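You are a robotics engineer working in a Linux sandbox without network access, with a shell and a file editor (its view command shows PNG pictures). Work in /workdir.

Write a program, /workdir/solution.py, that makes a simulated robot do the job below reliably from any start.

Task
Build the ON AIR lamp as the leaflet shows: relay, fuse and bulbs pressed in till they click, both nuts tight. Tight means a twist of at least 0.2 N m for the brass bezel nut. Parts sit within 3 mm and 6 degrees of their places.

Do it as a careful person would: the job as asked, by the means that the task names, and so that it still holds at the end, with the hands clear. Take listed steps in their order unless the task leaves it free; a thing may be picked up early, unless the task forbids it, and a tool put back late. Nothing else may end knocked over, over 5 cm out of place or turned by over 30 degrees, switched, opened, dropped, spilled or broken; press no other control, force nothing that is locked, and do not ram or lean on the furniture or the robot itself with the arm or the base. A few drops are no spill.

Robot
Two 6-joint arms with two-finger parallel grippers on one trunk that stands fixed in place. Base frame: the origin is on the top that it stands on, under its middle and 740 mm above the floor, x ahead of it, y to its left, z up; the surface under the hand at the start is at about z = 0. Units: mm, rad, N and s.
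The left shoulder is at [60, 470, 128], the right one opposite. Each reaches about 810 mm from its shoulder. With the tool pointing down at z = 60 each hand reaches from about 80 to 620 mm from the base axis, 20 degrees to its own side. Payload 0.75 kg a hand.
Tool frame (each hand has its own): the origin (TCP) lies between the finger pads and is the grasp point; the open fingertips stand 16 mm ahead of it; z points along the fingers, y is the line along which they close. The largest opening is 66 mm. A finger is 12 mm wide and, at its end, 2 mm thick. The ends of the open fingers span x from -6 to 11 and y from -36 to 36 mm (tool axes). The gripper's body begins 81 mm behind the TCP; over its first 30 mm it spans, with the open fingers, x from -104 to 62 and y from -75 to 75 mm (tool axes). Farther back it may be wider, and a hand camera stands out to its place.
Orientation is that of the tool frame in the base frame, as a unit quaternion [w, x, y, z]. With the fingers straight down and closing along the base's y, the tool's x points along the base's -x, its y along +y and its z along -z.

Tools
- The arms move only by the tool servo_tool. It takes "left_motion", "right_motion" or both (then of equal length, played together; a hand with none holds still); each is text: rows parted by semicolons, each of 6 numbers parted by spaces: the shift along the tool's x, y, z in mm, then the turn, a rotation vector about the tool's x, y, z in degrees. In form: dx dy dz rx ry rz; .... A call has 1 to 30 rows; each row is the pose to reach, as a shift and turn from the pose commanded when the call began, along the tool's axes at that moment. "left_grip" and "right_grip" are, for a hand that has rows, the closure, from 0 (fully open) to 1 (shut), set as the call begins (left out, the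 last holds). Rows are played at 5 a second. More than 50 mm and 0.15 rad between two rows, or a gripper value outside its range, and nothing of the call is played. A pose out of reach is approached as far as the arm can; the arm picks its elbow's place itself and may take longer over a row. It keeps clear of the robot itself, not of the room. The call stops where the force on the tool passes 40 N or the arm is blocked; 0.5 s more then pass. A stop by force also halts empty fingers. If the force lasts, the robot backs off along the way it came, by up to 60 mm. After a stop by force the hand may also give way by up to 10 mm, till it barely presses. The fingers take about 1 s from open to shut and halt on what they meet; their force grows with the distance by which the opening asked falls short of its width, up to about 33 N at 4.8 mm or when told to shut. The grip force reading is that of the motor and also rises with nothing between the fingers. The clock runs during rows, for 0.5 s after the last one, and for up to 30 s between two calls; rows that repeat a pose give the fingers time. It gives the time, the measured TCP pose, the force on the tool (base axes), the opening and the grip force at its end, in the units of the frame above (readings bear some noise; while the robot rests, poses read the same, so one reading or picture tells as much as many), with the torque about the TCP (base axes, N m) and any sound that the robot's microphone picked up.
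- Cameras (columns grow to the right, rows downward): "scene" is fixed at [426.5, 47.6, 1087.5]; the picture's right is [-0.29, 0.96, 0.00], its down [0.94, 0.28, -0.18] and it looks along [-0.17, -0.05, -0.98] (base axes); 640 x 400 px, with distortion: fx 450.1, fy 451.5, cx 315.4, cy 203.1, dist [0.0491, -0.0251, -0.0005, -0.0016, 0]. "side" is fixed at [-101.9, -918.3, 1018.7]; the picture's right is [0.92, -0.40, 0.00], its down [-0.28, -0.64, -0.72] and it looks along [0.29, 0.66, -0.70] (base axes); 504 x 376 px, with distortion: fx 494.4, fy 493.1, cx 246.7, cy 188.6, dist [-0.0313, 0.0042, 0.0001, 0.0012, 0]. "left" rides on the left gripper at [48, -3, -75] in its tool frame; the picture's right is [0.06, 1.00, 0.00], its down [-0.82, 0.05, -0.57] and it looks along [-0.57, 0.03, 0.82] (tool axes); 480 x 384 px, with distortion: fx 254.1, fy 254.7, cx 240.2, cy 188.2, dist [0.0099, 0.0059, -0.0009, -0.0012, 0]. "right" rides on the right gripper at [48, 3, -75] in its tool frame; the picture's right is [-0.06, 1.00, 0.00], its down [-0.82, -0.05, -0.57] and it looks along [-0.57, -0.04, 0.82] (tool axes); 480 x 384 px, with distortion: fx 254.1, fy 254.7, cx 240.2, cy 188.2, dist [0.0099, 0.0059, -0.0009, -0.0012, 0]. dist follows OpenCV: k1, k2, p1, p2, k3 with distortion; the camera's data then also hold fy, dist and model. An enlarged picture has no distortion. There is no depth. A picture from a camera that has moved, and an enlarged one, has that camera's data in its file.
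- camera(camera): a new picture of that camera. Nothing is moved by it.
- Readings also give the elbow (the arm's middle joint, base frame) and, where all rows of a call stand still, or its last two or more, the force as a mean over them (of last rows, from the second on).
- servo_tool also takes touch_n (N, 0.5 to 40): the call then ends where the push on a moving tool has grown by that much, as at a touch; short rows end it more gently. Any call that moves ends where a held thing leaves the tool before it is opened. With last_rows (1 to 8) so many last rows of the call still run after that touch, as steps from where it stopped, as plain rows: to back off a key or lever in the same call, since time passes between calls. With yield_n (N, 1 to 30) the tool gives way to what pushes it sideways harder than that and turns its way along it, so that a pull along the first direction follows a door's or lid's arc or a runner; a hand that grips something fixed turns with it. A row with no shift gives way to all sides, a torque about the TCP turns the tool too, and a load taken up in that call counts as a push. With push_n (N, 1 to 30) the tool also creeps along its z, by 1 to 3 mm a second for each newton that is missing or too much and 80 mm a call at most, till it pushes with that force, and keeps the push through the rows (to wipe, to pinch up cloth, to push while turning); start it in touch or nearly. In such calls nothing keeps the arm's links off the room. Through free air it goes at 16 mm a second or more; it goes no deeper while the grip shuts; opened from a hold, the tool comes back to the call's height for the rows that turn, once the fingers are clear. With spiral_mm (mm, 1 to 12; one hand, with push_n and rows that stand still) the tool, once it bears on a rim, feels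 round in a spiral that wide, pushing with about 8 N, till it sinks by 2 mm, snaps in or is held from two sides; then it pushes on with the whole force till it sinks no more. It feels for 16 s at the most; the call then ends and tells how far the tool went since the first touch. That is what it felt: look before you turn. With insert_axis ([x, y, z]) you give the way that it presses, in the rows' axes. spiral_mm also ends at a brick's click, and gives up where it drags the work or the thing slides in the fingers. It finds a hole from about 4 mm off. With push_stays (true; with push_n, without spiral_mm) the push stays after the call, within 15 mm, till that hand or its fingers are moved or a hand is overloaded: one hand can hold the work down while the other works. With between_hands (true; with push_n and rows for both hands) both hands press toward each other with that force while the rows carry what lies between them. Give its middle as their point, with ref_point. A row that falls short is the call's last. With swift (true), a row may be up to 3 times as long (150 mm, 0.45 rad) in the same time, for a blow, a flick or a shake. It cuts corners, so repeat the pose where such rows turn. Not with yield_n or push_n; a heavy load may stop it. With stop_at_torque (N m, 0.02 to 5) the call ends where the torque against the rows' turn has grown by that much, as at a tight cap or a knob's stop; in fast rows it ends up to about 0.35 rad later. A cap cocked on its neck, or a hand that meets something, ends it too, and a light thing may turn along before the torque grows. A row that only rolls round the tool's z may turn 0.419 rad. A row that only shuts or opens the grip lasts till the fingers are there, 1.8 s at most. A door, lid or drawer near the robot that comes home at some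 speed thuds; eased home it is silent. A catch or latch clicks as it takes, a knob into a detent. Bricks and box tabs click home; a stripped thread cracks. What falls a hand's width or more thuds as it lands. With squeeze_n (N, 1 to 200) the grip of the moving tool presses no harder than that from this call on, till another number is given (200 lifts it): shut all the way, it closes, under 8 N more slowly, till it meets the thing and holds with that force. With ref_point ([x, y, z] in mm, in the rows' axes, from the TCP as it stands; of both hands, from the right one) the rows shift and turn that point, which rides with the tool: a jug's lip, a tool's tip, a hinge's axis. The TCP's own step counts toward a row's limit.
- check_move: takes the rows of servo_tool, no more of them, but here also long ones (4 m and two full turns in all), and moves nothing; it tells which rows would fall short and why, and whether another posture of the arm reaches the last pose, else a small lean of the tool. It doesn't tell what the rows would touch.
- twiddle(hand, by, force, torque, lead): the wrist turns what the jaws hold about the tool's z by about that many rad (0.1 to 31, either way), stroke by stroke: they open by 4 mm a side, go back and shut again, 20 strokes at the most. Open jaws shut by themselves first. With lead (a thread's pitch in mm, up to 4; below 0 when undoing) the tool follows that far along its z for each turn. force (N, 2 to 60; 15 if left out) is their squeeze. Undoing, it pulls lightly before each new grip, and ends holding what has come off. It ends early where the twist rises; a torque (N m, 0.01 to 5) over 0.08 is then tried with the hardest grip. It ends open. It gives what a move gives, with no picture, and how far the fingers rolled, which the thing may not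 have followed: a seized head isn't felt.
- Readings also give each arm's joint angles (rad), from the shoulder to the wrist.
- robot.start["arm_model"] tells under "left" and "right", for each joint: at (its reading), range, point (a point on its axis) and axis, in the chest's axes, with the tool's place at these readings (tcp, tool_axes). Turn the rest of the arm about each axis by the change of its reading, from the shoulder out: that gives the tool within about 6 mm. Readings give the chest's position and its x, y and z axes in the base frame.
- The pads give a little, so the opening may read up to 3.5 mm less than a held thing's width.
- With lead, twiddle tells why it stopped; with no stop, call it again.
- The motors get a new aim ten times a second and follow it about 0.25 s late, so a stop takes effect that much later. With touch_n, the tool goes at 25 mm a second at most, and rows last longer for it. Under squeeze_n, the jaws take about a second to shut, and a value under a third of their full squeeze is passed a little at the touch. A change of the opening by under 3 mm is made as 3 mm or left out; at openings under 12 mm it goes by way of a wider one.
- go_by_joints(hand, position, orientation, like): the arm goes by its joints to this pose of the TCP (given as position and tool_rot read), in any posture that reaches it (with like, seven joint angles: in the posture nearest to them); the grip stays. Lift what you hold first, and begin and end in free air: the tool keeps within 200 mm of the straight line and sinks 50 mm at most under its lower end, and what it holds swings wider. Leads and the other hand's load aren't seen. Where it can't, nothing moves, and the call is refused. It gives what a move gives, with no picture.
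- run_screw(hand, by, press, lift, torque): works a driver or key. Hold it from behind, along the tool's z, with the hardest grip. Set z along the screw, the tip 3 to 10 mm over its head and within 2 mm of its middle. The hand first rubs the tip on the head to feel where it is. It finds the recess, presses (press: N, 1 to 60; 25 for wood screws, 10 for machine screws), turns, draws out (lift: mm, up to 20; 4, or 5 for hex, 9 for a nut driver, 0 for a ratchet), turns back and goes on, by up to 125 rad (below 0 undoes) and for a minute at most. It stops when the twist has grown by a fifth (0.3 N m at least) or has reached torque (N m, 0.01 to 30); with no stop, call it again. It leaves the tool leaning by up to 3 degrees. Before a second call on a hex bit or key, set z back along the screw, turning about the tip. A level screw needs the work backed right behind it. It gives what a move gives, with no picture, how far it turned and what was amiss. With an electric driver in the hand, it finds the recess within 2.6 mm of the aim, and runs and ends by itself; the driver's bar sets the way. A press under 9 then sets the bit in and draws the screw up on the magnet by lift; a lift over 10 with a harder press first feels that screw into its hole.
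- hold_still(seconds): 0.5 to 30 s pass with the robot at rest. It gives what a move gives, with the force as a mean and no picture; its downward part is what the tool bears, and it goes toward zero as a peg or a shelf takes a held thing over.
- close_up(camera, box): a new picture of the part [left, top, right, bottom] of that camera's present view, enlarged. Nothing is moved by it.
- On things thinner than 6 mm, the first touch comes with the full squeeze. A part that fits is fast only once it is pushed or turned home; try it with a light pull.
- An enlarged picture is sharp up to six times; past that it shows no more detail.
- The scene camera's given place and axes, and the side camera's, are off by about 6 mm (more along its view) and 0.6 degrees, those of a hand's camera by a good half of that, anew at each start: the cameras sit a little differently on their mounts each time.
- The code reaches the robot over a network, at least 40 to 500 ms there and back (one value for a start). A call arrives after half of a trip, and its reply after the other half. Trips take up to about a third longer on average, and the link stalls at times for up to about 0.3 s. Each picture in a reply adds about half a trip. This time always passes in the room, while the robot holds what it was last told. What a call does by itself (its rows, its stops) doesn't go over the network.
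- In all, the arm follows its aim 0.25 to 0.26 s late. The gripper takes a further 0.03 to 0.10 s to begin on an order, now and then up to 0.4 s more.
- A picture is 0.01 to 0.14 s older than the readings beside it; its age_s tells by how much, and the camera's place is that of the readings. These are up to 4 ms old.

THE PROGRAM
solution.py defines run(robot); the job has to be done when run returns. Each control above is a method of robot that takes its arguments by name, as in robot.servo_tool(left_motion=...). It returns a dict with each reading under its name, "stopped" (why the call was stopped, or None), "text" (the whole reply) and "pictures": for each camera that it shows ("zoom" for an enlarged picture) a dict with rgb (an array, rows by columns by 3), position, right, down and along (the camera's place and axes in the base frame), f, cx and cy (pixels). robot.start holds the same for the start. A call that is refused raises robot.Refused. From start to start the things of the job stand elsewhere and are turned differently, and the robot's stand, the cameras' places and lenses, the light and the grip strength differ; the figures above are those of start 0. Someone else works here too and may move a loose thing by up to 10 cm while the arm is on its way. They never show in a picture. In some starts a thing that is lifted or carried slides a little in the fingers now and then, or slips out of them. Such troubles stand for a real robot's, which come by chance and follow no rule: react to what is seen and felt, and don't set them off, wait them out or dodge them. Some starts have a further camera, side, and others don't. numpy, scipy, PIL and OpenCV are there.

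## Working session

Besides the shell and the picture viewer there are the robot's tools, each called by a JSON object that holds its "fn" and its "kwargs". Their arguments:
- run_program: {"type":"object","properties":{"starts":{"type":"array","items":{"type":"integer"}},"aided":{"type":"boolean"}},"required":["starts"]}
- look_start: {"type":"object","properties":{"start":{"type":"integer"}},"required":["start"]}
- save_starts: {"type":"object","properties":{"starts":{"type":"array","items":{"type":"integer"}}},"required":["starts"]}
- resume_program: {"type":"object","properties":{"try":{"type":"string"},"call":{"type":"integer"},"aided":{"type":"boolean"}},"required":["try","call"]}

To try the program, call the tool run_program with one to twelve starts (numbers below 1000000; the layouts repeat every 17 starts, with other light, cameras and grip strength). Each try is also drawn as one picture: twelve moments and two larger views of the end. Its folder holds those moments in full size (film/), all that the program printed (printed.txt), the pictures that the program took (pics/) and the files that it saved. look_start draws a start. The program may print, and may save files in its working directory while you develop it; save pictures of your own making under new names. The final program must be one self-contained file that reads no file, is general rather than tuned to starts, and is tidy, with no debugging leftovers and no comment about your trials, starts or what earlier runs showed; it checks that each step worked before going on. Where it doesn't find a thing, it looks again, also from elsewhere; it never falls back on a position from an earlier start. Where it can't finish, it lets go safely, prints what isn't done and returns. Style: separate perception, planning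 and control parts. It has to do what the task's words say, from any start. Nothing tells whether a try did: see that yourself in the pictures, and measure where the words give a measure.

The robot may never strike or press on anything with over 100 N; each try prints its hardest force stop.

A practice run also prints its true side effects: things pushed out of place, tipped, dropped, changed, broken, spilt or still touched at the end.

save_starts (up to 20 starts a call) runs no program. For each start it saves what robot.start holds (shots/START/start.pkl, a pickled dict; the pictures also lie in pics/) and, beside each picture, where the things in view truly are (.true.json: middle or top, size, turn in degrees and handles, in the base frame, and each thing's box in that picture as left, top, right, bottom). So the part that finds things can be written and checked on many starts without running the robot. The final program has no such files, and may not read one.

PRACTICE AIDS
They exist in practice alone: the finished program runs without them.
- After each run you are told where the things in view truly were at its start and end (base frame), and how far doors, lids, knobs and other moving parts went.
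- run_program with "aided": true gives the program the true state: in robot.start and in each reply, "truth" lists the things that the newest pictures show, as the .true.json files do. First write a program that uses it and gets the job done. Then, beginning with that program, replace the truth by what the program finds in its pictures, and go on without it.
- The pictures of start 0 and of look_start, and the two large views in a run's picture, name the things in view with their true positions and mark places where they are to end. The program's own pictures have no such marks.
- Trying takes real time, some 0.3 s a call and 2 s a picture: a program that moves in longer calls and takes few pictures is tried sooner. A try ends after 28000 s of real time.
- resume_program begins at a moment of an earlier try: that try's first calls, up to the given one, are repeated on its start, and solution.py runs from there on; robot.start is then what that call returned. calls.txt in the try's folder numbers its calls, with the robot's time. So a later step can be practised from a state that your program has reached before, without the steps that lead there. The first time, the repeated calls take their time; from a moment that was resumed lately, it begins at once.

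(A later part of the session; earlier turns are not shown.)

```bash
cd /workdir && cat src/e_arm.py
```

```text
# ======================================================================================
# Control, part 1: kinematics and calibration of one arm.
# ======================================================================================

JOINTS = [0, 1, 3, 4, 5, 6]


def about_y(a):
    c, s = np.cos(a), np.sin(a)
    return np.array([[c, 0, s], [0, 1, 0], [-s, 0, c]])


def about_z(a):
    c, s = np.cos(a), np.sin(a)
    return np.array([[c, -s, 0], [s, c, 0], [0, 0, 1]])


class Chain:
    """The nominal arm in the robot's base frame; joint angles are in radians."""

    def __init__(self, model, chest):
        points, at = np.array(model["point"])[JOINTS], np.array(model["at"])[JOINTS]
        self.shoulder = points[1] + chest
        self.sense = np.sign(model["axis"][0][2])
        self.limits = np.array(model["range"])[JOINTS]
        upper = points[2] - points[1]
        self.lengths = [np.linalg.norm(v) for v in (upper, points[4] - points[2], model["tcp"] - points[4])]
        self.crank = np.arctan2(upper @ about_z(self.sense * at[0])[:, 0], upper[2]) - at[1]

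    def links(self, q):
        """The tool's pose, a point on each joint's axis, and the axes."""
        plane = about_z(self.sense * q[0])
        forearm = plane @ about_y(q[1] + q[2])
        rolled = forearm @ about_z(self.sense * q[3])
        tool = rolled @ about_y(q[4]) @ about_z(self.sense * q[5])
        elbow = self.shoulder + self.lengths[0] * (plane @ about_y(q[1] + self.crank))[:, 2]
        wrist = elbow + self.lengths[1] * forearm[:, 2]
        axes = [self.sense * UP, plane[:, 1], plane[:, 1], self.sense * forearm[:, 2], rolled[:, 1],
                self.sense * tool[:, 2]]
        points = [self.shoulder, self.shoulder, elbow, wrist, wrist, wrist]
        return pose(wrist + self.lengths[2] * tool[:, 2], tool), np.array(points), np.array(axes)

    def forward(self, q):
        return self.links(q)[0]

    def jacobian(self, q):
        tool, points, axes = self.links(q)
        return np.vstack([np.cross(axes, tool[:3, 3] - points).T, axes.T])

    def solve(self, T):
        """Joint angles, with the elbow up and the wrist bent down, or None if T is too far."""
        reach = T[:3, 3] - self.lengths[2] * T[:3, 2] - self.shoulder
        a, b, c = self.lengths[0], self.lengths[1], np.linalg.norm(reach)
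        if not abs(a - b) + 1 < c < a + b - 0.1:
            return None
        swing, slope = np.arctan2(reach[1], reach[0]), np.arccos(reach[2] / c)
        upper = slope - np.arccos((a * a + c * c - b * b) / (2 * a * c))
        fore = slope + np.arccos((b * b + c * c - a * a) / (2 * b * c))
        rest = (about_z(swing) @ about_y(fore)).T @ T[:3, :3]
        return np.array([self.sense * swing, upper - self.crank, fore - upper + self.crank,
                         self.sense * np.arctan2(rest[1, 2], rest[0, 2]), np.arccos(np.clip(rest[2, 2], -1, 1)),
                         self.sense * np.arctan2(rest[2, 1], -rest[2, 0])])

    def weight_torques(self, q):
        """Rough torque (N m) of the arm's own weight on each joint."""
        tool, points, axes = self.links(q)
        middles = ((points[1] + points[2]) / 2, (points[2] + points[3]) / 2, (points[3] + tool[:3, 3]) / 2)
        torques = np.zeros(6)
        for middle, kilograms, last in zip(middles, (0.8, 1.0, 0.7), (2, 3, 5)):
            lever = middle - points[:last]
            torques[:last] += kilograms * 9.81e-3 * (lever[:, 0] * axes[:last, 1] - lever[:, 1] * axes[:last, 0])
        return torques


class Calibration:
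    """Where the hand and its camera truly are in the world, given the joint readings.

    Unknowns: the place of the arm's foot (6), the joints' zero offsets (6), their give under the
    arm's weight (6) and the seat of the camera on the hand (6).
    """

    SPREAD = np.r_[15, 15, 8, 0.5, 0.5, 1.0, 1.0, 0.7, 1.0, 2.5, 2.0, 4.0,
                   0.01, 0.1, 0.2, 0.3, 0.3, 0.01, 4, 4, 4, 0.4, 0.4, 0.4]

    def __init__(self, chain, base, mount):
        self.chain, self.base, self.mount = chain, base, mount
        self.x, self.covariance = np.zeros(24), np.diag(self.SPREAD ** 2)
        self.sightings, self.slopes = [], []

    def foot(self, x):
        return self.base @ shift(300, 0, 0) @ from_vector(x[:6]) @ shift(-300, 0, 0)

    def slack(self, q, x):
        return np.radians(x[6:12] + x[12:18] * self.chain.weight_torques(q))

    def seat(self, x=None):
        """The camera's pose in the tool frame."""
        return moved(self.mount, (self.x if x is None else x)[18:])

    def tool(self, q, x=None):
        x = self.x if x is None else x
        return self.foot(x) @ self.chain.forward(q + self.slack(q, x))

    def camera(self, q, x=None):
        return self.tool(q, x) @ self.seat(x)

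    def joints(self, T):
        """The readings at which the tool truly has this world pose, or None."""
        q = self.chain.solve(inverse(self.foot(self.x)) @ T)
        return None if q is None else q - self.slack(q - np.radians(self.x[6:12]), self.x)

    def camera_slope(self, q, x):
        T = self.camera(q, x)
        return np.stack([difference(self.camera(q, x + d), T) for d in np.eye(24) * 0.01], 1) / 0.01

    def doubt(self, q):
        """Spread of the camera's place (mm) and of its turn (degrees) at these readings."""
        J = self.camera_slope(q, self.x)
        variance = np.diag(J @ self.covariance @ J.T)
        return np.sqrt(variance[:3].max()), np.sqrt(variance[3:].max())

    def add(self, q, T, covariance):
        """Takes in one camera pose that was measured in the world."""
        floor = np.diag(np.r_[np.full(3, 0.15), np.full(3, 0.04)] ** 2)
        self.sightings.append((q, T, np.linalg.inv(covariance + floor)))
        self.update()

    def update(self):
        kept = self.slopes if len(self.slopes) > 4 else []
        self.slopes = kept + [self.camera_slope(q, self.x) for q, _, _ in self.sightings[len(kept):]]
        for tolerance in (1e4, 100.0, 15.0, 15.0):
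            matrix = np.diag(self.SPREAD ** -2.0)
            vector = -matrix @ self.x
            for J, (q, T, information) in zip(self.slopes, self.sightings):
                error = difference(T, self.camera(q))
                weighted = J.T @ information / (1 + error @ information @ error / tolerance)
                matrix, vector = matrix + weighted @ J, vector + weighted @ error
            self.covariance = np.linalg.inv(matrix)
            self.x = self.x + self.covariance @ vector
```

```bash
cd /workdir && cat src/f_motion.py
```

```text
# ======================================================================================
# Control, part 2: moving the soft arms. Each joint trails its command by a sag and by a
# friction band, so the commands lead the wanted angles by what the readings have shown.
# ======================================================================================

class Setback(Exception):
    """A step did not work; the caller looks again and tries anew."""


def quaternion(T):
    x, y, z, w = Rotation.from_matrix(T[:3, :3]).as_quat()
    return [float(w), float(x), float(y), float(z)]


JOINT_GRAIN, JOINT_SCATTER = np.radians(0.03), np.radians(0.12)
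STIFFNESS = np.array([80.0, 265.0, 265.0, 67.0, 67.0, 9.5])  # N m for each radian that a joint trails.


class Trail:
    """How far each joint's command must lead it: an offset, a share of its load, and its friction."""

    def __init__(self, chain):
        self.chain = chain
        self.terms = np.radians([[0, 0, 0.13], [0, -0.13, 0.66], [0, -0.16, 0.38],
                                 [0, -0.5, 0.1], [0, -0.3, 0.2], [0, 0, 0.17]])
        spread = np.radians([[0.03, 0, 0.05], [0.2, 0.04, 0.15], [0.15, 0.06, 0.1],
                             [0.05, 0.5, 0.05], [0.05, 0.3, 0.07], [0.05, 0, 0.07]])
        self.covariance = np.array([np.diag(row ** 2) for row in spread])

    def features(self, q, way):
        return np.stack([np.ones(6), self.chain.weight_torques(q), way * np.ones(6)], 1)

    def lead(self, q, way=0.0):
        return (self.terms * self.features(q, way)).sum(1)

    def learn(self, q, way, lead):
        for j, f in enumerate(self.features(q, way)):
            if way[j]:
                self.covariance[j, 0, 0] += np.radians(0.02) ** 2
                gain = self.covariance[j] @ f / (f @ self.covariance[j] @ f + JOINT_SCATTER ** 2)
                self.terms[j] += gain * np.clip(lead[j] - self.terms[j] @ f, -0.008, 0.008)
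                self.covariance[j] -= np.outer(gain, f @ self.covariance[j])


class Arm:
    """The state of one arm: what it reads and what it was told."""

    def __init__(self, name, start):
        self.name, self.side = name, 1 if name == "left" else -1
        self.chain = Chain(start["arm_model"][name], np.array(start["chest position"]))
        self.trail = Trail(self.chain)
        self.read(start)
        self.aim, self.aim_known = self.q + self.trail.lead(self.q), False
        mount = inverse(self.chain.forward(self.q)) @ View(start["pictures"][name]).given
        self.calibration = Calibration(self.chain, np.eye(4), mount)

    def read(self, reply):
        """Takes in a reply; the joint angles are sharpened with the finer reading of the tool's place."""
        self.all_joints = np.array(reply[self.name + "_joint angles"], float)
        q = self.all_joints[JOINTS]
        w, x, y, z = reply[self.name + "_tool_rot"]
        read = pose(reply[self.name + "_position"], Rotation.from_quat([x, y, z, w]).as_matrix())
        weights = np.r_[np.full(3, 1 / 0.12), np.full(3, 1 / np.radians(0.06))]
        error = difference(read, self.chain.forward(q))
        J = self.chain.jacobian(q) * weights[:, None]
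        self.q = q + np.linalg.solve(J.T @ J + np.eye(6) / 0.0005 ** 2,
                                     J.T @ (weights * np.r_[error[:3], np.radians(error[3:])]))
        self.width = float(reply[self.name + "_grip_width"])
        self.force = np.array(reply[self.name + "_wrist_force"], float)
        self.torque = np.array(reply[self.name + "_ft_torque"], float)

    @property
    def tool(self):
        return self.calibration.tool(self.q)

    @property
    def shoulder(self):
        return apply(self.calibration.base, self.chain.shoulder)

    @property
    def roll(self):
        """The last joint's angle about the tool's z, in degrees."""
        return np.degrees(self.chain.sense * self.q[5])

    @property
    def twist(self):
        """The torque about the tool's z (N m) by the last joint's give, without its friction."""
        return STIFFNESS[5] * (self.chain.sense * (self.aim - self.q)[5] - self.trail.terms[5, 2])

    def joints(self, T):
        q = self.calibration.joints(T)
        if q is None:
            raise Setback("a pose is out of reach")
        return q

    def commands(self, path):
        """The commands that draw the joints along a path of angles, and the way each turns last."""
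        aims, before, way = [], self.q, np.zeros(6)
        for q in path:
            moving = np.abs(q - before) > JOINT_GRAIN
            way, before = np.where(moving, np.sign(q - before), way), np.where(moving, q, before)
            aims.append(before + self.trail.lead(before, way))
        return aims, way

    def correction(self, goal, weights, point):
        """The joint step toward a pose that turns as few joints as it can, since each adds scatter."""
        tool = self.tool
        error = difference(goal @ shift(*point), tool @ shift(*point)) * weights
        J = np.stack([difference(self.calibration.tool(self.q + d) @ shift(*point), tool @ shift(*point))
                      for d in np.eye(6) * 1e-3], 1) * 1e3 * weights[:, None]
        best = (np.inf, None)
        for chosen in list(itertools.product((False, True), repeat=6))[1:]:
            part, step = J[:, chosen], np.zeros(6)
            step[list(chosen)] = np.linalg.solve(part.T @ part + 100 * np.eye(sum(chosen)), part.T @ error)
            cost = ((error - J @ step) ** 2).sum() + 0.25 * ((part * JOINT_SCATTER) ** 2).sum()
            best = min(best, (cost, step), key=lambda pair: pair[0])
        return best[1], np.linalg.norm(error)

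    def pushing(self, T, point, force):
        """The command with which the tool, held up at T, pushes straight down with a point that rides with it."""
        q, tool = self.joints(T), self.calibration.tool
        torques = force * np.array([apply(tool(q) - tool(q + d), point)[2] for d in np.eye(6) * 1e-3])
        return q + self.trail.lead(q, 0.5 * np.tanh(torques / 0.3)) + torques / STIFFNESS

    def rows(self, aims):
        to_command = inverse(self.chain.forward(self.aim))
        return ";".join(" ".join(f"{v:.3f}" for v in to_vector(to_command @ self.chain.forward(aim)))
                        for aim in aims)


class Rig:
    """Both arms, the cameras and the microphone; a click is put down to the subject of the work in hand."""

    def __init__(self, robot):
        self.robot, self.subject, self.clicked = robot, None, set()
        self.arms = [Arm(name, robot.start) for name in ("left", "right")]

    def call(self, tool, **arguments):
        try:
            self.reply = getattr(self.robot, tool)(**arguments)
        except self.robot.Refused as refusal:
            raise Setback(f"{tool} was refused: {refusal}")
        for arm in self.arms:
            arm.read(self.reply)
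        if any(line.startswith("heard") and ("snap" in line or "click" in line)
               for line in self.reply["text"].splitlines()):
            self.clicked.add(self.subject)
        dev_call(self, tool, arguments)  # DEV
        return self.reply

    def play(self, arm, aims, grip=None, **options):
        """Sends one arm its commands, joint angles for each row; gives why it was stopped, or None."""
        count = int(np.abs(aims[0] - arm.aim)[:5].max() / 0.05)
        aims = list(np.linspace(arm.aim, aims[0], count + 2)[1:-1]) + list(aims)
        if grip is not None:
            options[arm.name + "_grip"] = float(np.clip(1 - grip / WIDEST, 0, 1))
        for first in range(0, len(aims), 30):
            part = aims[first:first + 30]
            stopped = self.call("servo_tool", **{arm.name + "_motion": arm.rows(part)}, **options)["stopped"]
            arm.aim = part[-1]
            if stopped or "push_n" in options:
                arm.aim, arm.aim_known = arm.q, False
                self.resume(arm)
            if stopped:
                return stopped
        return None

    def resume(self, arm):
        """After a call that set its own commands, gives the arm one that the program knows, where it stands."""
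        if not arm.aim_known:
            aim = arm.q + arm.trail.lead(arm.q)
            before = arm.tool  # DEV
            T = arm.chain.forward(aim)
            with contextlib.suppress(Setback):
                self.call("go_by_joints", hand=arm.name, position=[float(v) for v in T[:3, 3]],
                          orientation=quaternion(T), like=[float(v) for v in arm.all_joints])
                arm.aim, arm.aim_known = aim, True
            dev_note("resume", arm.aim_known, difference(arm.tool, before)[:3])  # DEV

    def follow(self, arm, path, free=True, **options):
        """Draws an arm along a path of joint angles; in free air the trail is learnt from it."""
        (aims, way), before = arm.commands(path), arm.q
        stopped = self.play(arm, aims + aims[-1:], **options)
        if stopped:
            raise Setback(f"the arm was stopped: {stopped}")
        if np.abs(arm.q - arm.aim).max() > 0.08:
            arm.aim_known = False
            self.resume(arm)
            raise Setback("the arm fell short of its way")
        if free and arm.aim_known:
            arm.trail.learn(arm.q, way * (way * (arm.q - before) > 3 * JOINT_GRAIN), arm.aim - arm.q)

    def glide(self, arm, goal, stride=20.0, **options):
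        """Moves the tool along a straight line."""
        v = difference(goal, arm.tool)
        count = int(np.ceil(max(np.linalg.norm(v[:3]) / stride, np.linalg.norm(v[3:]) / 4, 1)))
        self.follow(arm, [arm.joints(moved(arm.tool, v * k / count)) for k in range(1, count + 1)], **options)

    def settle(self, arm, goal, tolerance, point, weights=(1, 1, 0.6, 0.4, 0.4, 0.4), tries=12):
        """Corrects the tool until a point that rides with it is where the goal has it; gives the error left."""
        extra = np.zeros(6)
        for attempt in range(tries + 1):
            (step, error), before = arm.correction(goal, np.array(weights), point), arm.q
            if error < tolerance * (1 + 0.05 * attempt) or attempt == tries:
                SETTLES.append((attempt, error))  # DEV
                return error
            extra = extra * (extra * step > 0)
            stopped = self.play(arm, [arm.q + step + arm.trail.lead(arm.q, np.sign(step)) + extra])
            if stopped:
                raise Setback(f"the arm was stopped: {stopped}")
            stuck = np.abs(arm.q - before) < 0.4 * np.abs(step)
            extra = stuck * np.clip(extra + np.sign(step) * 0.7 * JOINT_SCATTER, -0.008, 0.008)

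    def push(self, arm, T, point, force):
        """Builds up a push straight down."""
        aim = arm.pushing(T, point, force)
        self.play(arm, list(np.linspace(arm.aim, aim, 4)[1:]) + [aim] * 2)

    def relax(self, arm):
        """Takes off whatever the tool pushes with, where it stands."""
        self.play(arm, [arm.q + arm.trail.lead(arm.q)] * 2)

    def swing(self, arm, stops):
        """Turns the joints evenly from one set of angles to the next."""
        path = []
        for a, b in zip([arm.q] + stops, stops):
            tools = [arm.chain.forward(a + share * (b - a)) for share in np.linspace(0, 1, 13)]
            steps = np.array([difference(T, before) for before, T in zip(tools, tools[1:])])
            pace = max(np.linalg.norm(steps[:, :3], axis=1).max() / 32, np.linalg.norm(steps[:, 3:], axis=1).max() / 6)
            count = int(np.ceil(12 * pace * 1.2)) + 1
            ease = np.interp(np.arange(1, count + 1) / count, [0, 0.15, 0.85, 1], [0, 0.09, 0.91, 1])
            path += [a + share * (b - a) for share in ease]
        self.follow(arm, path)

    def grip(self, arm, width):
        """Sets the opening while the arm stands still."""
        self.play(arm, [arm.aim] * 3, grip=width)

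    def roll(self, arm, angle, stride, **options):
        """Turns the hand about its own axis by the last joint alone; gives why it was stopped, or None."""
        step = np.eye(6)[5] * arm.chain.sense * np.radians(angle)
        count = int(np.ceil(abs(angle) / stride))
        return self.play(arm, [arm.aim + step * min(k / count, 1) for k in range(1, count + 3)], **options)

    def picture(self, camera, box=None):
        if box is None:
            return self.robot.camera(camera=camera)["pictures"][camera]
        return self.robot.close_up(camera=camera, box=[int(v) for v in box])["pictures"]["zoom"]


TRAILS, SETTLES = [], []  # DEV
def dev_call(rig, tool, arguments):  # DEV
    rig.count = getattr(rig, "count", 0) + 1  # DEV
    extra = [l for l in rig.reply["text"].split("\n") if not l.startswith(("left_", "right_", "chest", "time_s", "left joints", "right joints", "stops so far"))]  # DEV
    far = [(a.name, np.degrees(a.q).round(0), np.degrees(a.aim - a.q).round(1)) for a in rig.arms if tool == "hold_still" and np.abs(a.aim - a.q).max() > 0.05]  # DEV
    if extra or far: print("   [%.0f %s] %s %s" % (rig.reply["time_s"], tool, " | ".join(extra)[:400], far or ""))  # DEV
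```

```bash
cd /workdir && cat src/i_skills.py
```

```text
# ======================================================================================
# Control, part 3: taking, laying down, inserting, pressing and screwing on.
# ======================================================================================

HOME = 1.3  # A part that is seen less than this over its seat is down on it.
CLICK_FORCES = (12, 18, 24, 30)
NUT_OPENING, NUT_TIPS = 35.0, 5.5  # The fingertips stay this high over the nut's seat, to clear the lenses.
ROLL_RANGE, PITCH = 165.0, 1.0
SNUG, TIGHT = 0.12, 0.32  # N m


def along(direction, distance, T):
    return shift(*distance * direction) @ T


class Grasp:
    """A part in a hand; held is that part in the tool frame, origin the tool's pose where it was taken."""

    def __init__(self, take, put, part, held):
        self.arm, self.hold, self.opening, self.put = take.arm, take.hold, take.opening, put
        self.part, self.held, self.origin = part, held, take.arm.tool

    @property
    def placed(self):
        return self.held.at(self.arm.tool @ self.held.T)


class Worker:
    """Carries out the legs that the planner gives, with one arm at a time."""

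    def __init__(self, bench):
        self.bench, self.rig = bench, bench.rig
        self.grasp, self.arm = None, None

    def planner(self, part, without=None):
        return Planner(self.rig.arms, self.bench.others(without), self.bench.heaps, part)

    def plan(self, part, seat):
        """The next leg that takes a part toward its seat; a loose thing in the way is laid aside first."""
        goal = self.bench.place_of(seat)
        leg = self.planner(part).plan(goal)
        if leg is None:
            self.make_room(part, goal)
            leg = self.planner(part).plan(goal)
        if leg is None:
            raise Setback(f"the {part} cannot be taken where it lies")
        dev_plan(part, leg)  # DEV
        return leg

    def make_room(self, part, goal):
        """Lays aside the one loose thing, if there is one, without which a part could be brought to its goal."""
        points = (part.middle, goal[:3, 3])
        loose = [thing for thing in self.bench.others(part)[1:] if not (thing.fitted or thing.seat)]
        for thing in dict.fromkeys(thing for reach in (25, 50, 100) for at in points for thing in near(loose, at, reach)):
            leg = self.planner(part, thing).plan(goal) and self.planner(thing).aside(points)
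            if leg:
                views = self.bench.examine(self.employ(leg[0].arm), thing)
                take, put = self.planner(thing).aside(points) or leg
                dev_plan(thing, (take, put, False))  # DEV
                self.take(thing, take, put, views)
                return self.lay_down(put)

    def nearest_arm(self, part):
        return min(self.rig.arms, key=lambda arm: np.linalg.norm(arm.shoulder - part.middle))

    def employ(self, arm):
        self.bench.employ(arm)
        self.arm = arm
        return arm

    def hover(self, tool, height, opening=None):
        """Brings the tool to about this height over a pose; the fingers first close to an opening if it is tight."""
        arm, space = self.arm, self.bench.space()
        stops = space.raised(arm, tool, height) or space.raised(arm, tool, max(height - 20, 26))
        if not stops:
            raise Setback("a pose is out of reach")
        if opening is not None and not space.free(arm.calibration.tool(stops[0]), mitten(round(arm.width)), 6):
            self.rig.grip(arm, opening)
        self.bench.travel(arm, stops[0], self.grasp)

    def rise(self, direction=UP):
        """Draws the tool straight away, and a held frame clear off the studs; then on as far as the arm reaches."""
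        arm, start, straight = self.arm, self.arm.tool, 18.0
        if self.grasp and self.grasp.part.kind in FRAMES:
            bottom = self.grasp.placed.T[:3, 3]
            if ground(bottom, self.bench.things[1:2]) > MAT_TOP:
                straight = max(straight, STUD_TOP + 8 - bottom[2])
        path = [arm.calibration.joints(along(direction, step, start))
                for step in [1.5, 4, *np.linspace(10, straight, int(straight / 9))]]
        path = [q for q in path if q is not None]
        path += self.bench.space().raised(arm, along(direction, straight, start), 27)
        self.rig.follow(arm, path or [arm.q], free=False)
        self.rig.resume(arm)

    def take(self, part, take, put, views):
        """Closes the fingers on a part and lifts it."""
        arm, bench, rig = self.employ(take.arm), self.bench, self.rig
        part.tried.append(take.manner)
        self.hover(take.tool, 45, take.opening)
        bench.open_hand(arm)
        view, screens = bench.look(arm), near(bench.others(part), part.middle, 250)
        seen, _ = fit_thing(part.at(take.T), [view] + views, screens, (1.0, 1.0, 2.0))
        _, last = fit_thing(seen, [view], screens, (0.3, 0.3, 0.5))
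        dev_fit("hover", part.at(take.T), seen, judge(seen, last, view, screens), [view], screens)  # DEV
        if last.count > 30 and judge(seen, last, view, screens) < 0.4:
            raise Setback(f"the {part} has moved")
        bench.watch_things(view, part, [seen])
        tool = seen.T @ take.hold.G
        rig.glide(arm, along(way_out(tool), 20, tool), grip=take.opening)
        rig.settle(arm, along(way_out(tool), 20, tool), 1.2 if take.gap > 3 else 0.6, (0, 0, 12))
        rig.glide(arm, tool, stride=6, free=False)
        rig.settle(arm, tool, 0.7, (0, 0, 12), (1, 1, 1, 0.3, 0.3, 0.3), tries=4)
        held = part.at(inverse(arm.tool) @ seen.T)
        held.T[1, 3] += (inverse(take.hold.G) - held.T)[1] @ (0, 0, part.kind.middle, 1)
        off = to_vector(inverse(tool) @ arm.tool)[:3]  # DEV
        rig.grip(arm, 0)
        dev_note("grasp off", off, "closed", arm.width, take.hold.width)  # DEV
        if not -4 < arm.width - take.hold.width < 2.5:
            rig.grip(arm, take.opening)
            raise Setback(f"the fingers missed the {part}")
        self.grasp = Grasp(take, put, part, held)
        self.rise(way_out(tool))
        bench.in_hand(self.grasp)

    def present(self, goal, height):
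        """Carries the held part to this height over a pose; gives the pose that it will have there, and a view."""
        grasp = self.grasp
        hold = Hold(inverse(grasp.held.T), grasp.hold.width, grasp.hold.lean, 0.0)
        put = self.planner(grasp.part).put(self.arm, hold, goal)
        if put is None:
            slip = np.abs(to_vector(grasp.held.T @ grasp.hold.G))
            if slip[:3].max() > 3 or slip[3:].max() > 7:
                raise Setback(f"the {grasp.part} cannot be put down as it is held")
            put = Stance(self.arm, hold, nearest_alike(grasp.part, goal, grasp.put.T), grasp.put.gap, 0.0)
        self.hover(put.tool, height)
        grasp.opening = min(grasp.opening, put.opening)
        view = self.bench.in_hand(grasp)
        self.bench.watch_things(view, grasp.part, [grasp.placed])
        return put.T, view

    def release(self):
        """Takes the push off, opens the fingers and draws them away."""
        arm, grasp = self.arm, self.grasp
        self.rig.relax(arm)
        grasp.part.T = grasp.placed.T
        self.rig.grip(arm, max(grasp.opening, min(grasp.hold.width + 5, WIDEST)))
        self.grasp = None
        self.rise(way_out(arm.tool))

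    def set_down(self, tool):
        self.rig.glide(self.arm, along(UP, 3, tool), stride=10)
        self.rig.glide(self.arm, along(UP, -0.5, tool), free=False)
        self.release()

    def lay_down(self, put):
        T, _ = self.present(put.T, 35)
        self.set_down(T @ inverse(self.grasp.held.T))

    def put_back(self):
        """Lays the held part down where it was taken, however it sits in the fingers now."""
        grasp = self.grasp
        lowest = [apply(T, grasp.part.shape.cloud)[:, 2].min() for T in (grasp.part.T, grasp.origin @ grasp.held.T)]
        tool = along(UP, max(lowest[0] - lowest[1], 0), grasp.origin)
        self.hover(tool, 35)
        self.set_down(tool)

    def bring(self, part, seat):
        """Takes a part so that it can go into its seat, by way of a free spot where one hold cannot do it."""
        for _ in range(4):
            rough = self.planner(part).plan(self.bench.place_of(seat))
            views = self.bench.examine(self.employ(rough[0].arm if rough else self.nearest_arm(part)), part)
            take, put, last = self.plan(part, seat)
            self.take(part, take, put, views)
            if last:
                return
            self.lay_down(put)
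        raise Setback(f"the {part} could not be laid out for its last leg")

    def height_over(self, tool):
        """How high the held part is over where it would be with the tool at this pose."""
        return (self.grasp.placed.T - tool @ self.grasp.held.T)[2, 3]

    def dip(self, tool, entry, depth):
        """Lines the held part up just over its entry height, then lowers it by the shoulder joint alone,
        since every joint that turns adds its scatter."""
        arm, held = self.arm, self.grasp.held
        q = arm.joints(along(UP, entry, tool))
        tip, step = held.T[:3, 3], np.eye(6)[1] * 1e-3
        step = step / (apply(arm.calibration.tool(q), tip) - apply(arm.calibration.tool(q + step), tip))[2]
        start = arm.calibration.tool(q - 2.8 * step)
        turns = (0.3, 0.3, 0.2) if held.kind in PARTS else (1.2, 0.5, 2.8)
        self.rig.glide(arm, along(UP, 1.5, start), stride=6)
        error = self.rig.settle(arm, start, 0.35 if held.kind in PINS else 0.45, tip, (1, 1, 0.4) + turns)
        if error > 4:
            raise Setback(f"something is in the way of the {held}")
        way = self.height_over(tool) - entry + depth
        self.rig.follow(arm, [arm.q + share * way * step for share in (0.25, 0.5, 0.75, 1)], free=False)
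        dev_note("lined up", error, SETTLES[-1][0], "sunk", entry - self.height_over(tool), (self.grasp.placed.T - tool @ held.T)[:2, 3], arm.force)  # DEV

    def push(self, tool, force):
        """Pushes the held part straight down, on the line to where it would be with the tool at this pose."""
        self.rig.push(self.arm, along(UP, self.height_over(tool), tool), self.grasp.held.T[:3, 3], force)
        dev_note("push", force, (self.grasp.placed.T - tool @ self.grasp.held.T)[:3, 3], self.arm.force)  # DEV

    def feel(self):
        """Feels round with the held part until it sinks."""
        self.rig.play(self.arm, [self.arm.aim] * 3, spiral_mm=3, push_n=8,
                      insert_axis=[float(v) for v in -self.arm.tool[2, :3]])

    def drive(self, tool, seat):
        """Gets a bulb, the fuse or the relay into its socket and pushes until it clicks."""
        self.dip(tool, seat.entry, 3.5)
        for force in (7, 12):
            if self.height_over(tool) > seat.entry - 2:
                self.push(tool, force)
        if self.height_over(tool) > seat.entry - 2:
            self.feel()
        for force in CLICK_FORCES:
            if self.height_over(tool) < seat.entry - 2 and not self.clicked(seat):
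                self.push(tool, force)

    def lower(self, tool, seat):
        """Lowers a frame, a lens or a nut in short stages; where it bears on a rim, it feels for the way in."""
        end, felt = THREAD if seat.kind is NUT else 0.0, False
        self.dip(tool, seat.entry, 5.5)
        while (height := self.height_over(tool)) > end + 1.0:
            if height < seat.entry - 1.0:
                self.rig.glide(self.arm, along(UP, max(height - 7, end - 1.5), tool), stride=3.5, free=False)
            if height - self.height_over(tool) < 2.0:
                if felt or self.height_over(tool) < seat.safe:
                    break
                self.feel()
                felt = True

    def clicked(self, seat):
        return seat.kind in PINS and seat in self.rig.clicked

    def insert(self, seat):
        """Puts the held part into its seat and lets go of it."""
        grasp, bench = self.grasp, self.bench
        self.rig.clicked.discard(seat)
        for _ in range(3):
            planned = bench.place_of(seat)
            T, view = self.present(planned, seat.entry + 17)
            goal = bench.sight_seat(seat, view, grasp.placed) @ inverse(planned) @ T
            (self.drive if seat.kind in PINS else self.lower)(goal @ inverse(grasp.held.T), seat)
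            if not self.clicked(seat):
                with contextlib.suppress(Setback):
                    bench.in_hand(grasp, learn=False)
            off = (grasp.placed.T - goal)[:3, 3]
            dev_note("inserted", off, angle_between(grasp.placed.T[:3, 2], UP), self.arm.force)  # DEV
            if self.clicked(seat) or off[2] < seat.safe and np.linalg.norm(off[:2]) < 6:
                grasp.part.seat = seat
                return self.release()
            self.rise()
        raise Setback(f"the {grasp.part} does not go into its seat")

    def stand_over(self, part, point, tip, opening):
        """Brings an arm straight down over a point; gives the tool's pose at that point."""
        found = self.planner(part).upright(point, tip, opening, self.arm)
        if found is None:
            raise Setback(f"the {part} cannot be reached from above")
        self.employ(found[0])
        self.hover(found[1], 30, opening)
        self.rig.grip(self.arm, opening)
        return found[1]

    def press(self, part, seat, forces):
        """Presses on a part's top with shut fingers, harder and harder until it clicks."""
        rig, tip = self.rig, (2.5, 0, FINGERTIP)
        tool = self.stand_over(part, apply(part.T, (0, 0, part.kind.height)), tip, 0)
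        arm = self.arm
        rig.glide(arm, along(UP, 4, tool), stride=8)
        rig.settle(arm, along(UP, 2.5, tool), 0.6, tip)
        rig.glide(arm, along(UP, -1.5, tool), stride=1.5, free=False)
        for force in forces:
            rig.push(arm, along(UP, apply(arm.tool - tool, tip)[2], tool), tip, force)
            drift = apply(arm.tool - tool, tip)
            dev_note("pressed", force, drift, arm.force)  # DEV
            if self.clicked(seat) or np.linalg.norm(drift[:2]) > 3.5:
                break
        rig.relax(arm)
        self.rise()

    def screw(self, nut, seat):
        """Runs a nut down its stud stroke by stroke, centring on it anew each time, and tightens it."""
        rig, level = self.rig, self.bench.place_of(seat)[2, 3]
        self.stand_over(nut, np.r_[nut.T[:2, 3], level + NUT_TIPS], (0, 0, FINGERTIP), NUT_OPENING)
        arm = self.arm
        for _ in range(16):
            rig.roll(arm, -ROLL_RANGE - arm.roll, 23)
            self.centre_on(nut, seat, level + NUT_TIPS + FINGERTIP)
            rig.grip(arm, 0)
            if not self.holds_nut():
                raise Setback("the fingers missed the nut")
            t0 = arm.tool  # DEV
            stopped = rig.roll(arm, ROLL_RANGE - arm.roll, 14, stop_at_torque=SNUG)
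            dev_note("stroke", arm.roll, arm.torque[2], arm.twist, arm.width, (arm.tool - t0)[:3, 3])  # DEV
            nut.T[2, 3] = max(nut.T[2, 3] - PITCH * (arm.roll + ROLL_RANGE) / 360, level)
            tight = (stopped or arm.twist > SNUG) and self.tighten()
            rig.relax(arm)
            rig.grip(arm, NUT_OPENING)
            if tight:
                return self.rise()
        raise Setback("the nut does not get tight")

    def holds_nut(self):
        return 21 < self.arm.width < 27

    def centre_on(self, nut, seat, height):
        """Sets the open hand, at whatever roll it has, on a nut's axis with the tool at this height."""
        arm, point = self.arm, (0, 0, 12)

        def goal():
            return frame(np.r_[nut.T[:2, 3], height], -UP, arm.tool[:3, 1])
        if arm.tool[2, 3] > height + 10:
            self.bench.on_stud(arm, nut, seat)
            self.rig.glide(arm, along(UP, 16, goal()), stride=8)
            self.rig.settle(arm, along(UP, 16, goal()), 1.0, point)
            self.rig.glide(arm, goal(), stride=5, free=False)
        self.bench.on_stud(arm, nut, seat)
        error = self.rig.settle(arm, goal(), 0.6, point, (1, 1, 0.7, 0.4, 0.4, 0.01), tries=6)
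        self.rig.relax(arm)
        dev_note("centred", error, SETTLES[-1][0], (arm.tool - goal())[:3, 3])  # DEV

    def tighten(self):
        """Turns on in small steps until the twist of a tight nut is reached; tells whether it was."""
        arm, twists = self.arm, [0.0]
        readings = []  # DEV
        while self.holds_nut() and arm.roll < ROLL_RANGE + 3 and len(twists) < 14 and twists[-1] > 0.6 * max(twists) - 0.03:
            if self.rig.roll(arm, 2.0 if twists[-1] > 0.7 * TIGHT else 4.0, 2):
                break
            twists.append(arm.twist)
            readings.append(arm.torque[2])  # DEV
            if twists[-1] > TIGHT and arm.torque[2] > 0.87 * TIGHT:
                dev_note("tight", np.array(twists), np.array(readings))  # DEV
                return True
        dev_note("not tight", np.array(twists), np.array(readings))  # DEV
        return False

    def secure(self, part, seat):
        """Makes a part that stands in its seat fast there, and checks that it is."""
        arm = self.arm if self.arm.tool[2, 3] < 200 else self.nearest_arm(part)
        height = self.bench.inspect(self.employ(arm), part, seat)
        for attempt in range(3):
            silent = seat.kind in PINS and not self.clicked(seat)
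            dev_note("height", height, "silent" if silent else "")  # DEV
            if seat.kind is NUT and (attempt == 0 or height > HOME):
                self.screw(part, seat)
            elif seat.kind in PINS and (silent or height > 2 * HOME):
                self.press(part, seat, CLICK_FORCES + (35,) * attempt)
            elif seat.kind is LENS and height > HOME:
                self.press(part, seat, (4, 6 + 3 * attempt))
            else:
                break
            height = self.bench.inspect(self.arm, part, seat)
        if height > (HOME if seat.kind in PINS and not self.clicked(seat) else 2 * HOME):
            if seat.kind not in PINS + (NUT,):
                part.seat = None
            raise Setback(f"the {part} stands {height:.0f} mm too high")
        if seat.kind in PINS and not self.clicked(seat):
            print(f"The {part} is down in its socket and was pressed hard, but no click was heard.")
        place = self.bench.place_of(seat)
        part.T = frame(np.r_[part.T[:2, 3], place[2, 3]], UP, nearest_alike(part, part.T, place)[:3, 1])
        part.fitted = True

    def recover(self):
        """After a setback: lays down what is still held, and takes the hand up into free air."""
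        arm = self.arm
        if arm is None:
            return
        self.rig.call("hold_still", seconds=0.5)
        if self.grasp and not self.grasp.part.seat and arm.width > 0.5 * self.grasp.hold.width:
            try:
                self.rise()
                return self.put_back()
            except Setback as trouble:
                print(f"While putting a part back: {trouble}.")
        self.grasp = None
        self.rig.grip(arm, min(arm.width + 9, WIDEST))
        if arm.tool[2, 3] < 130:
            self.rise(way_out(arm.tool))
        self.rig.resume(arm)
```

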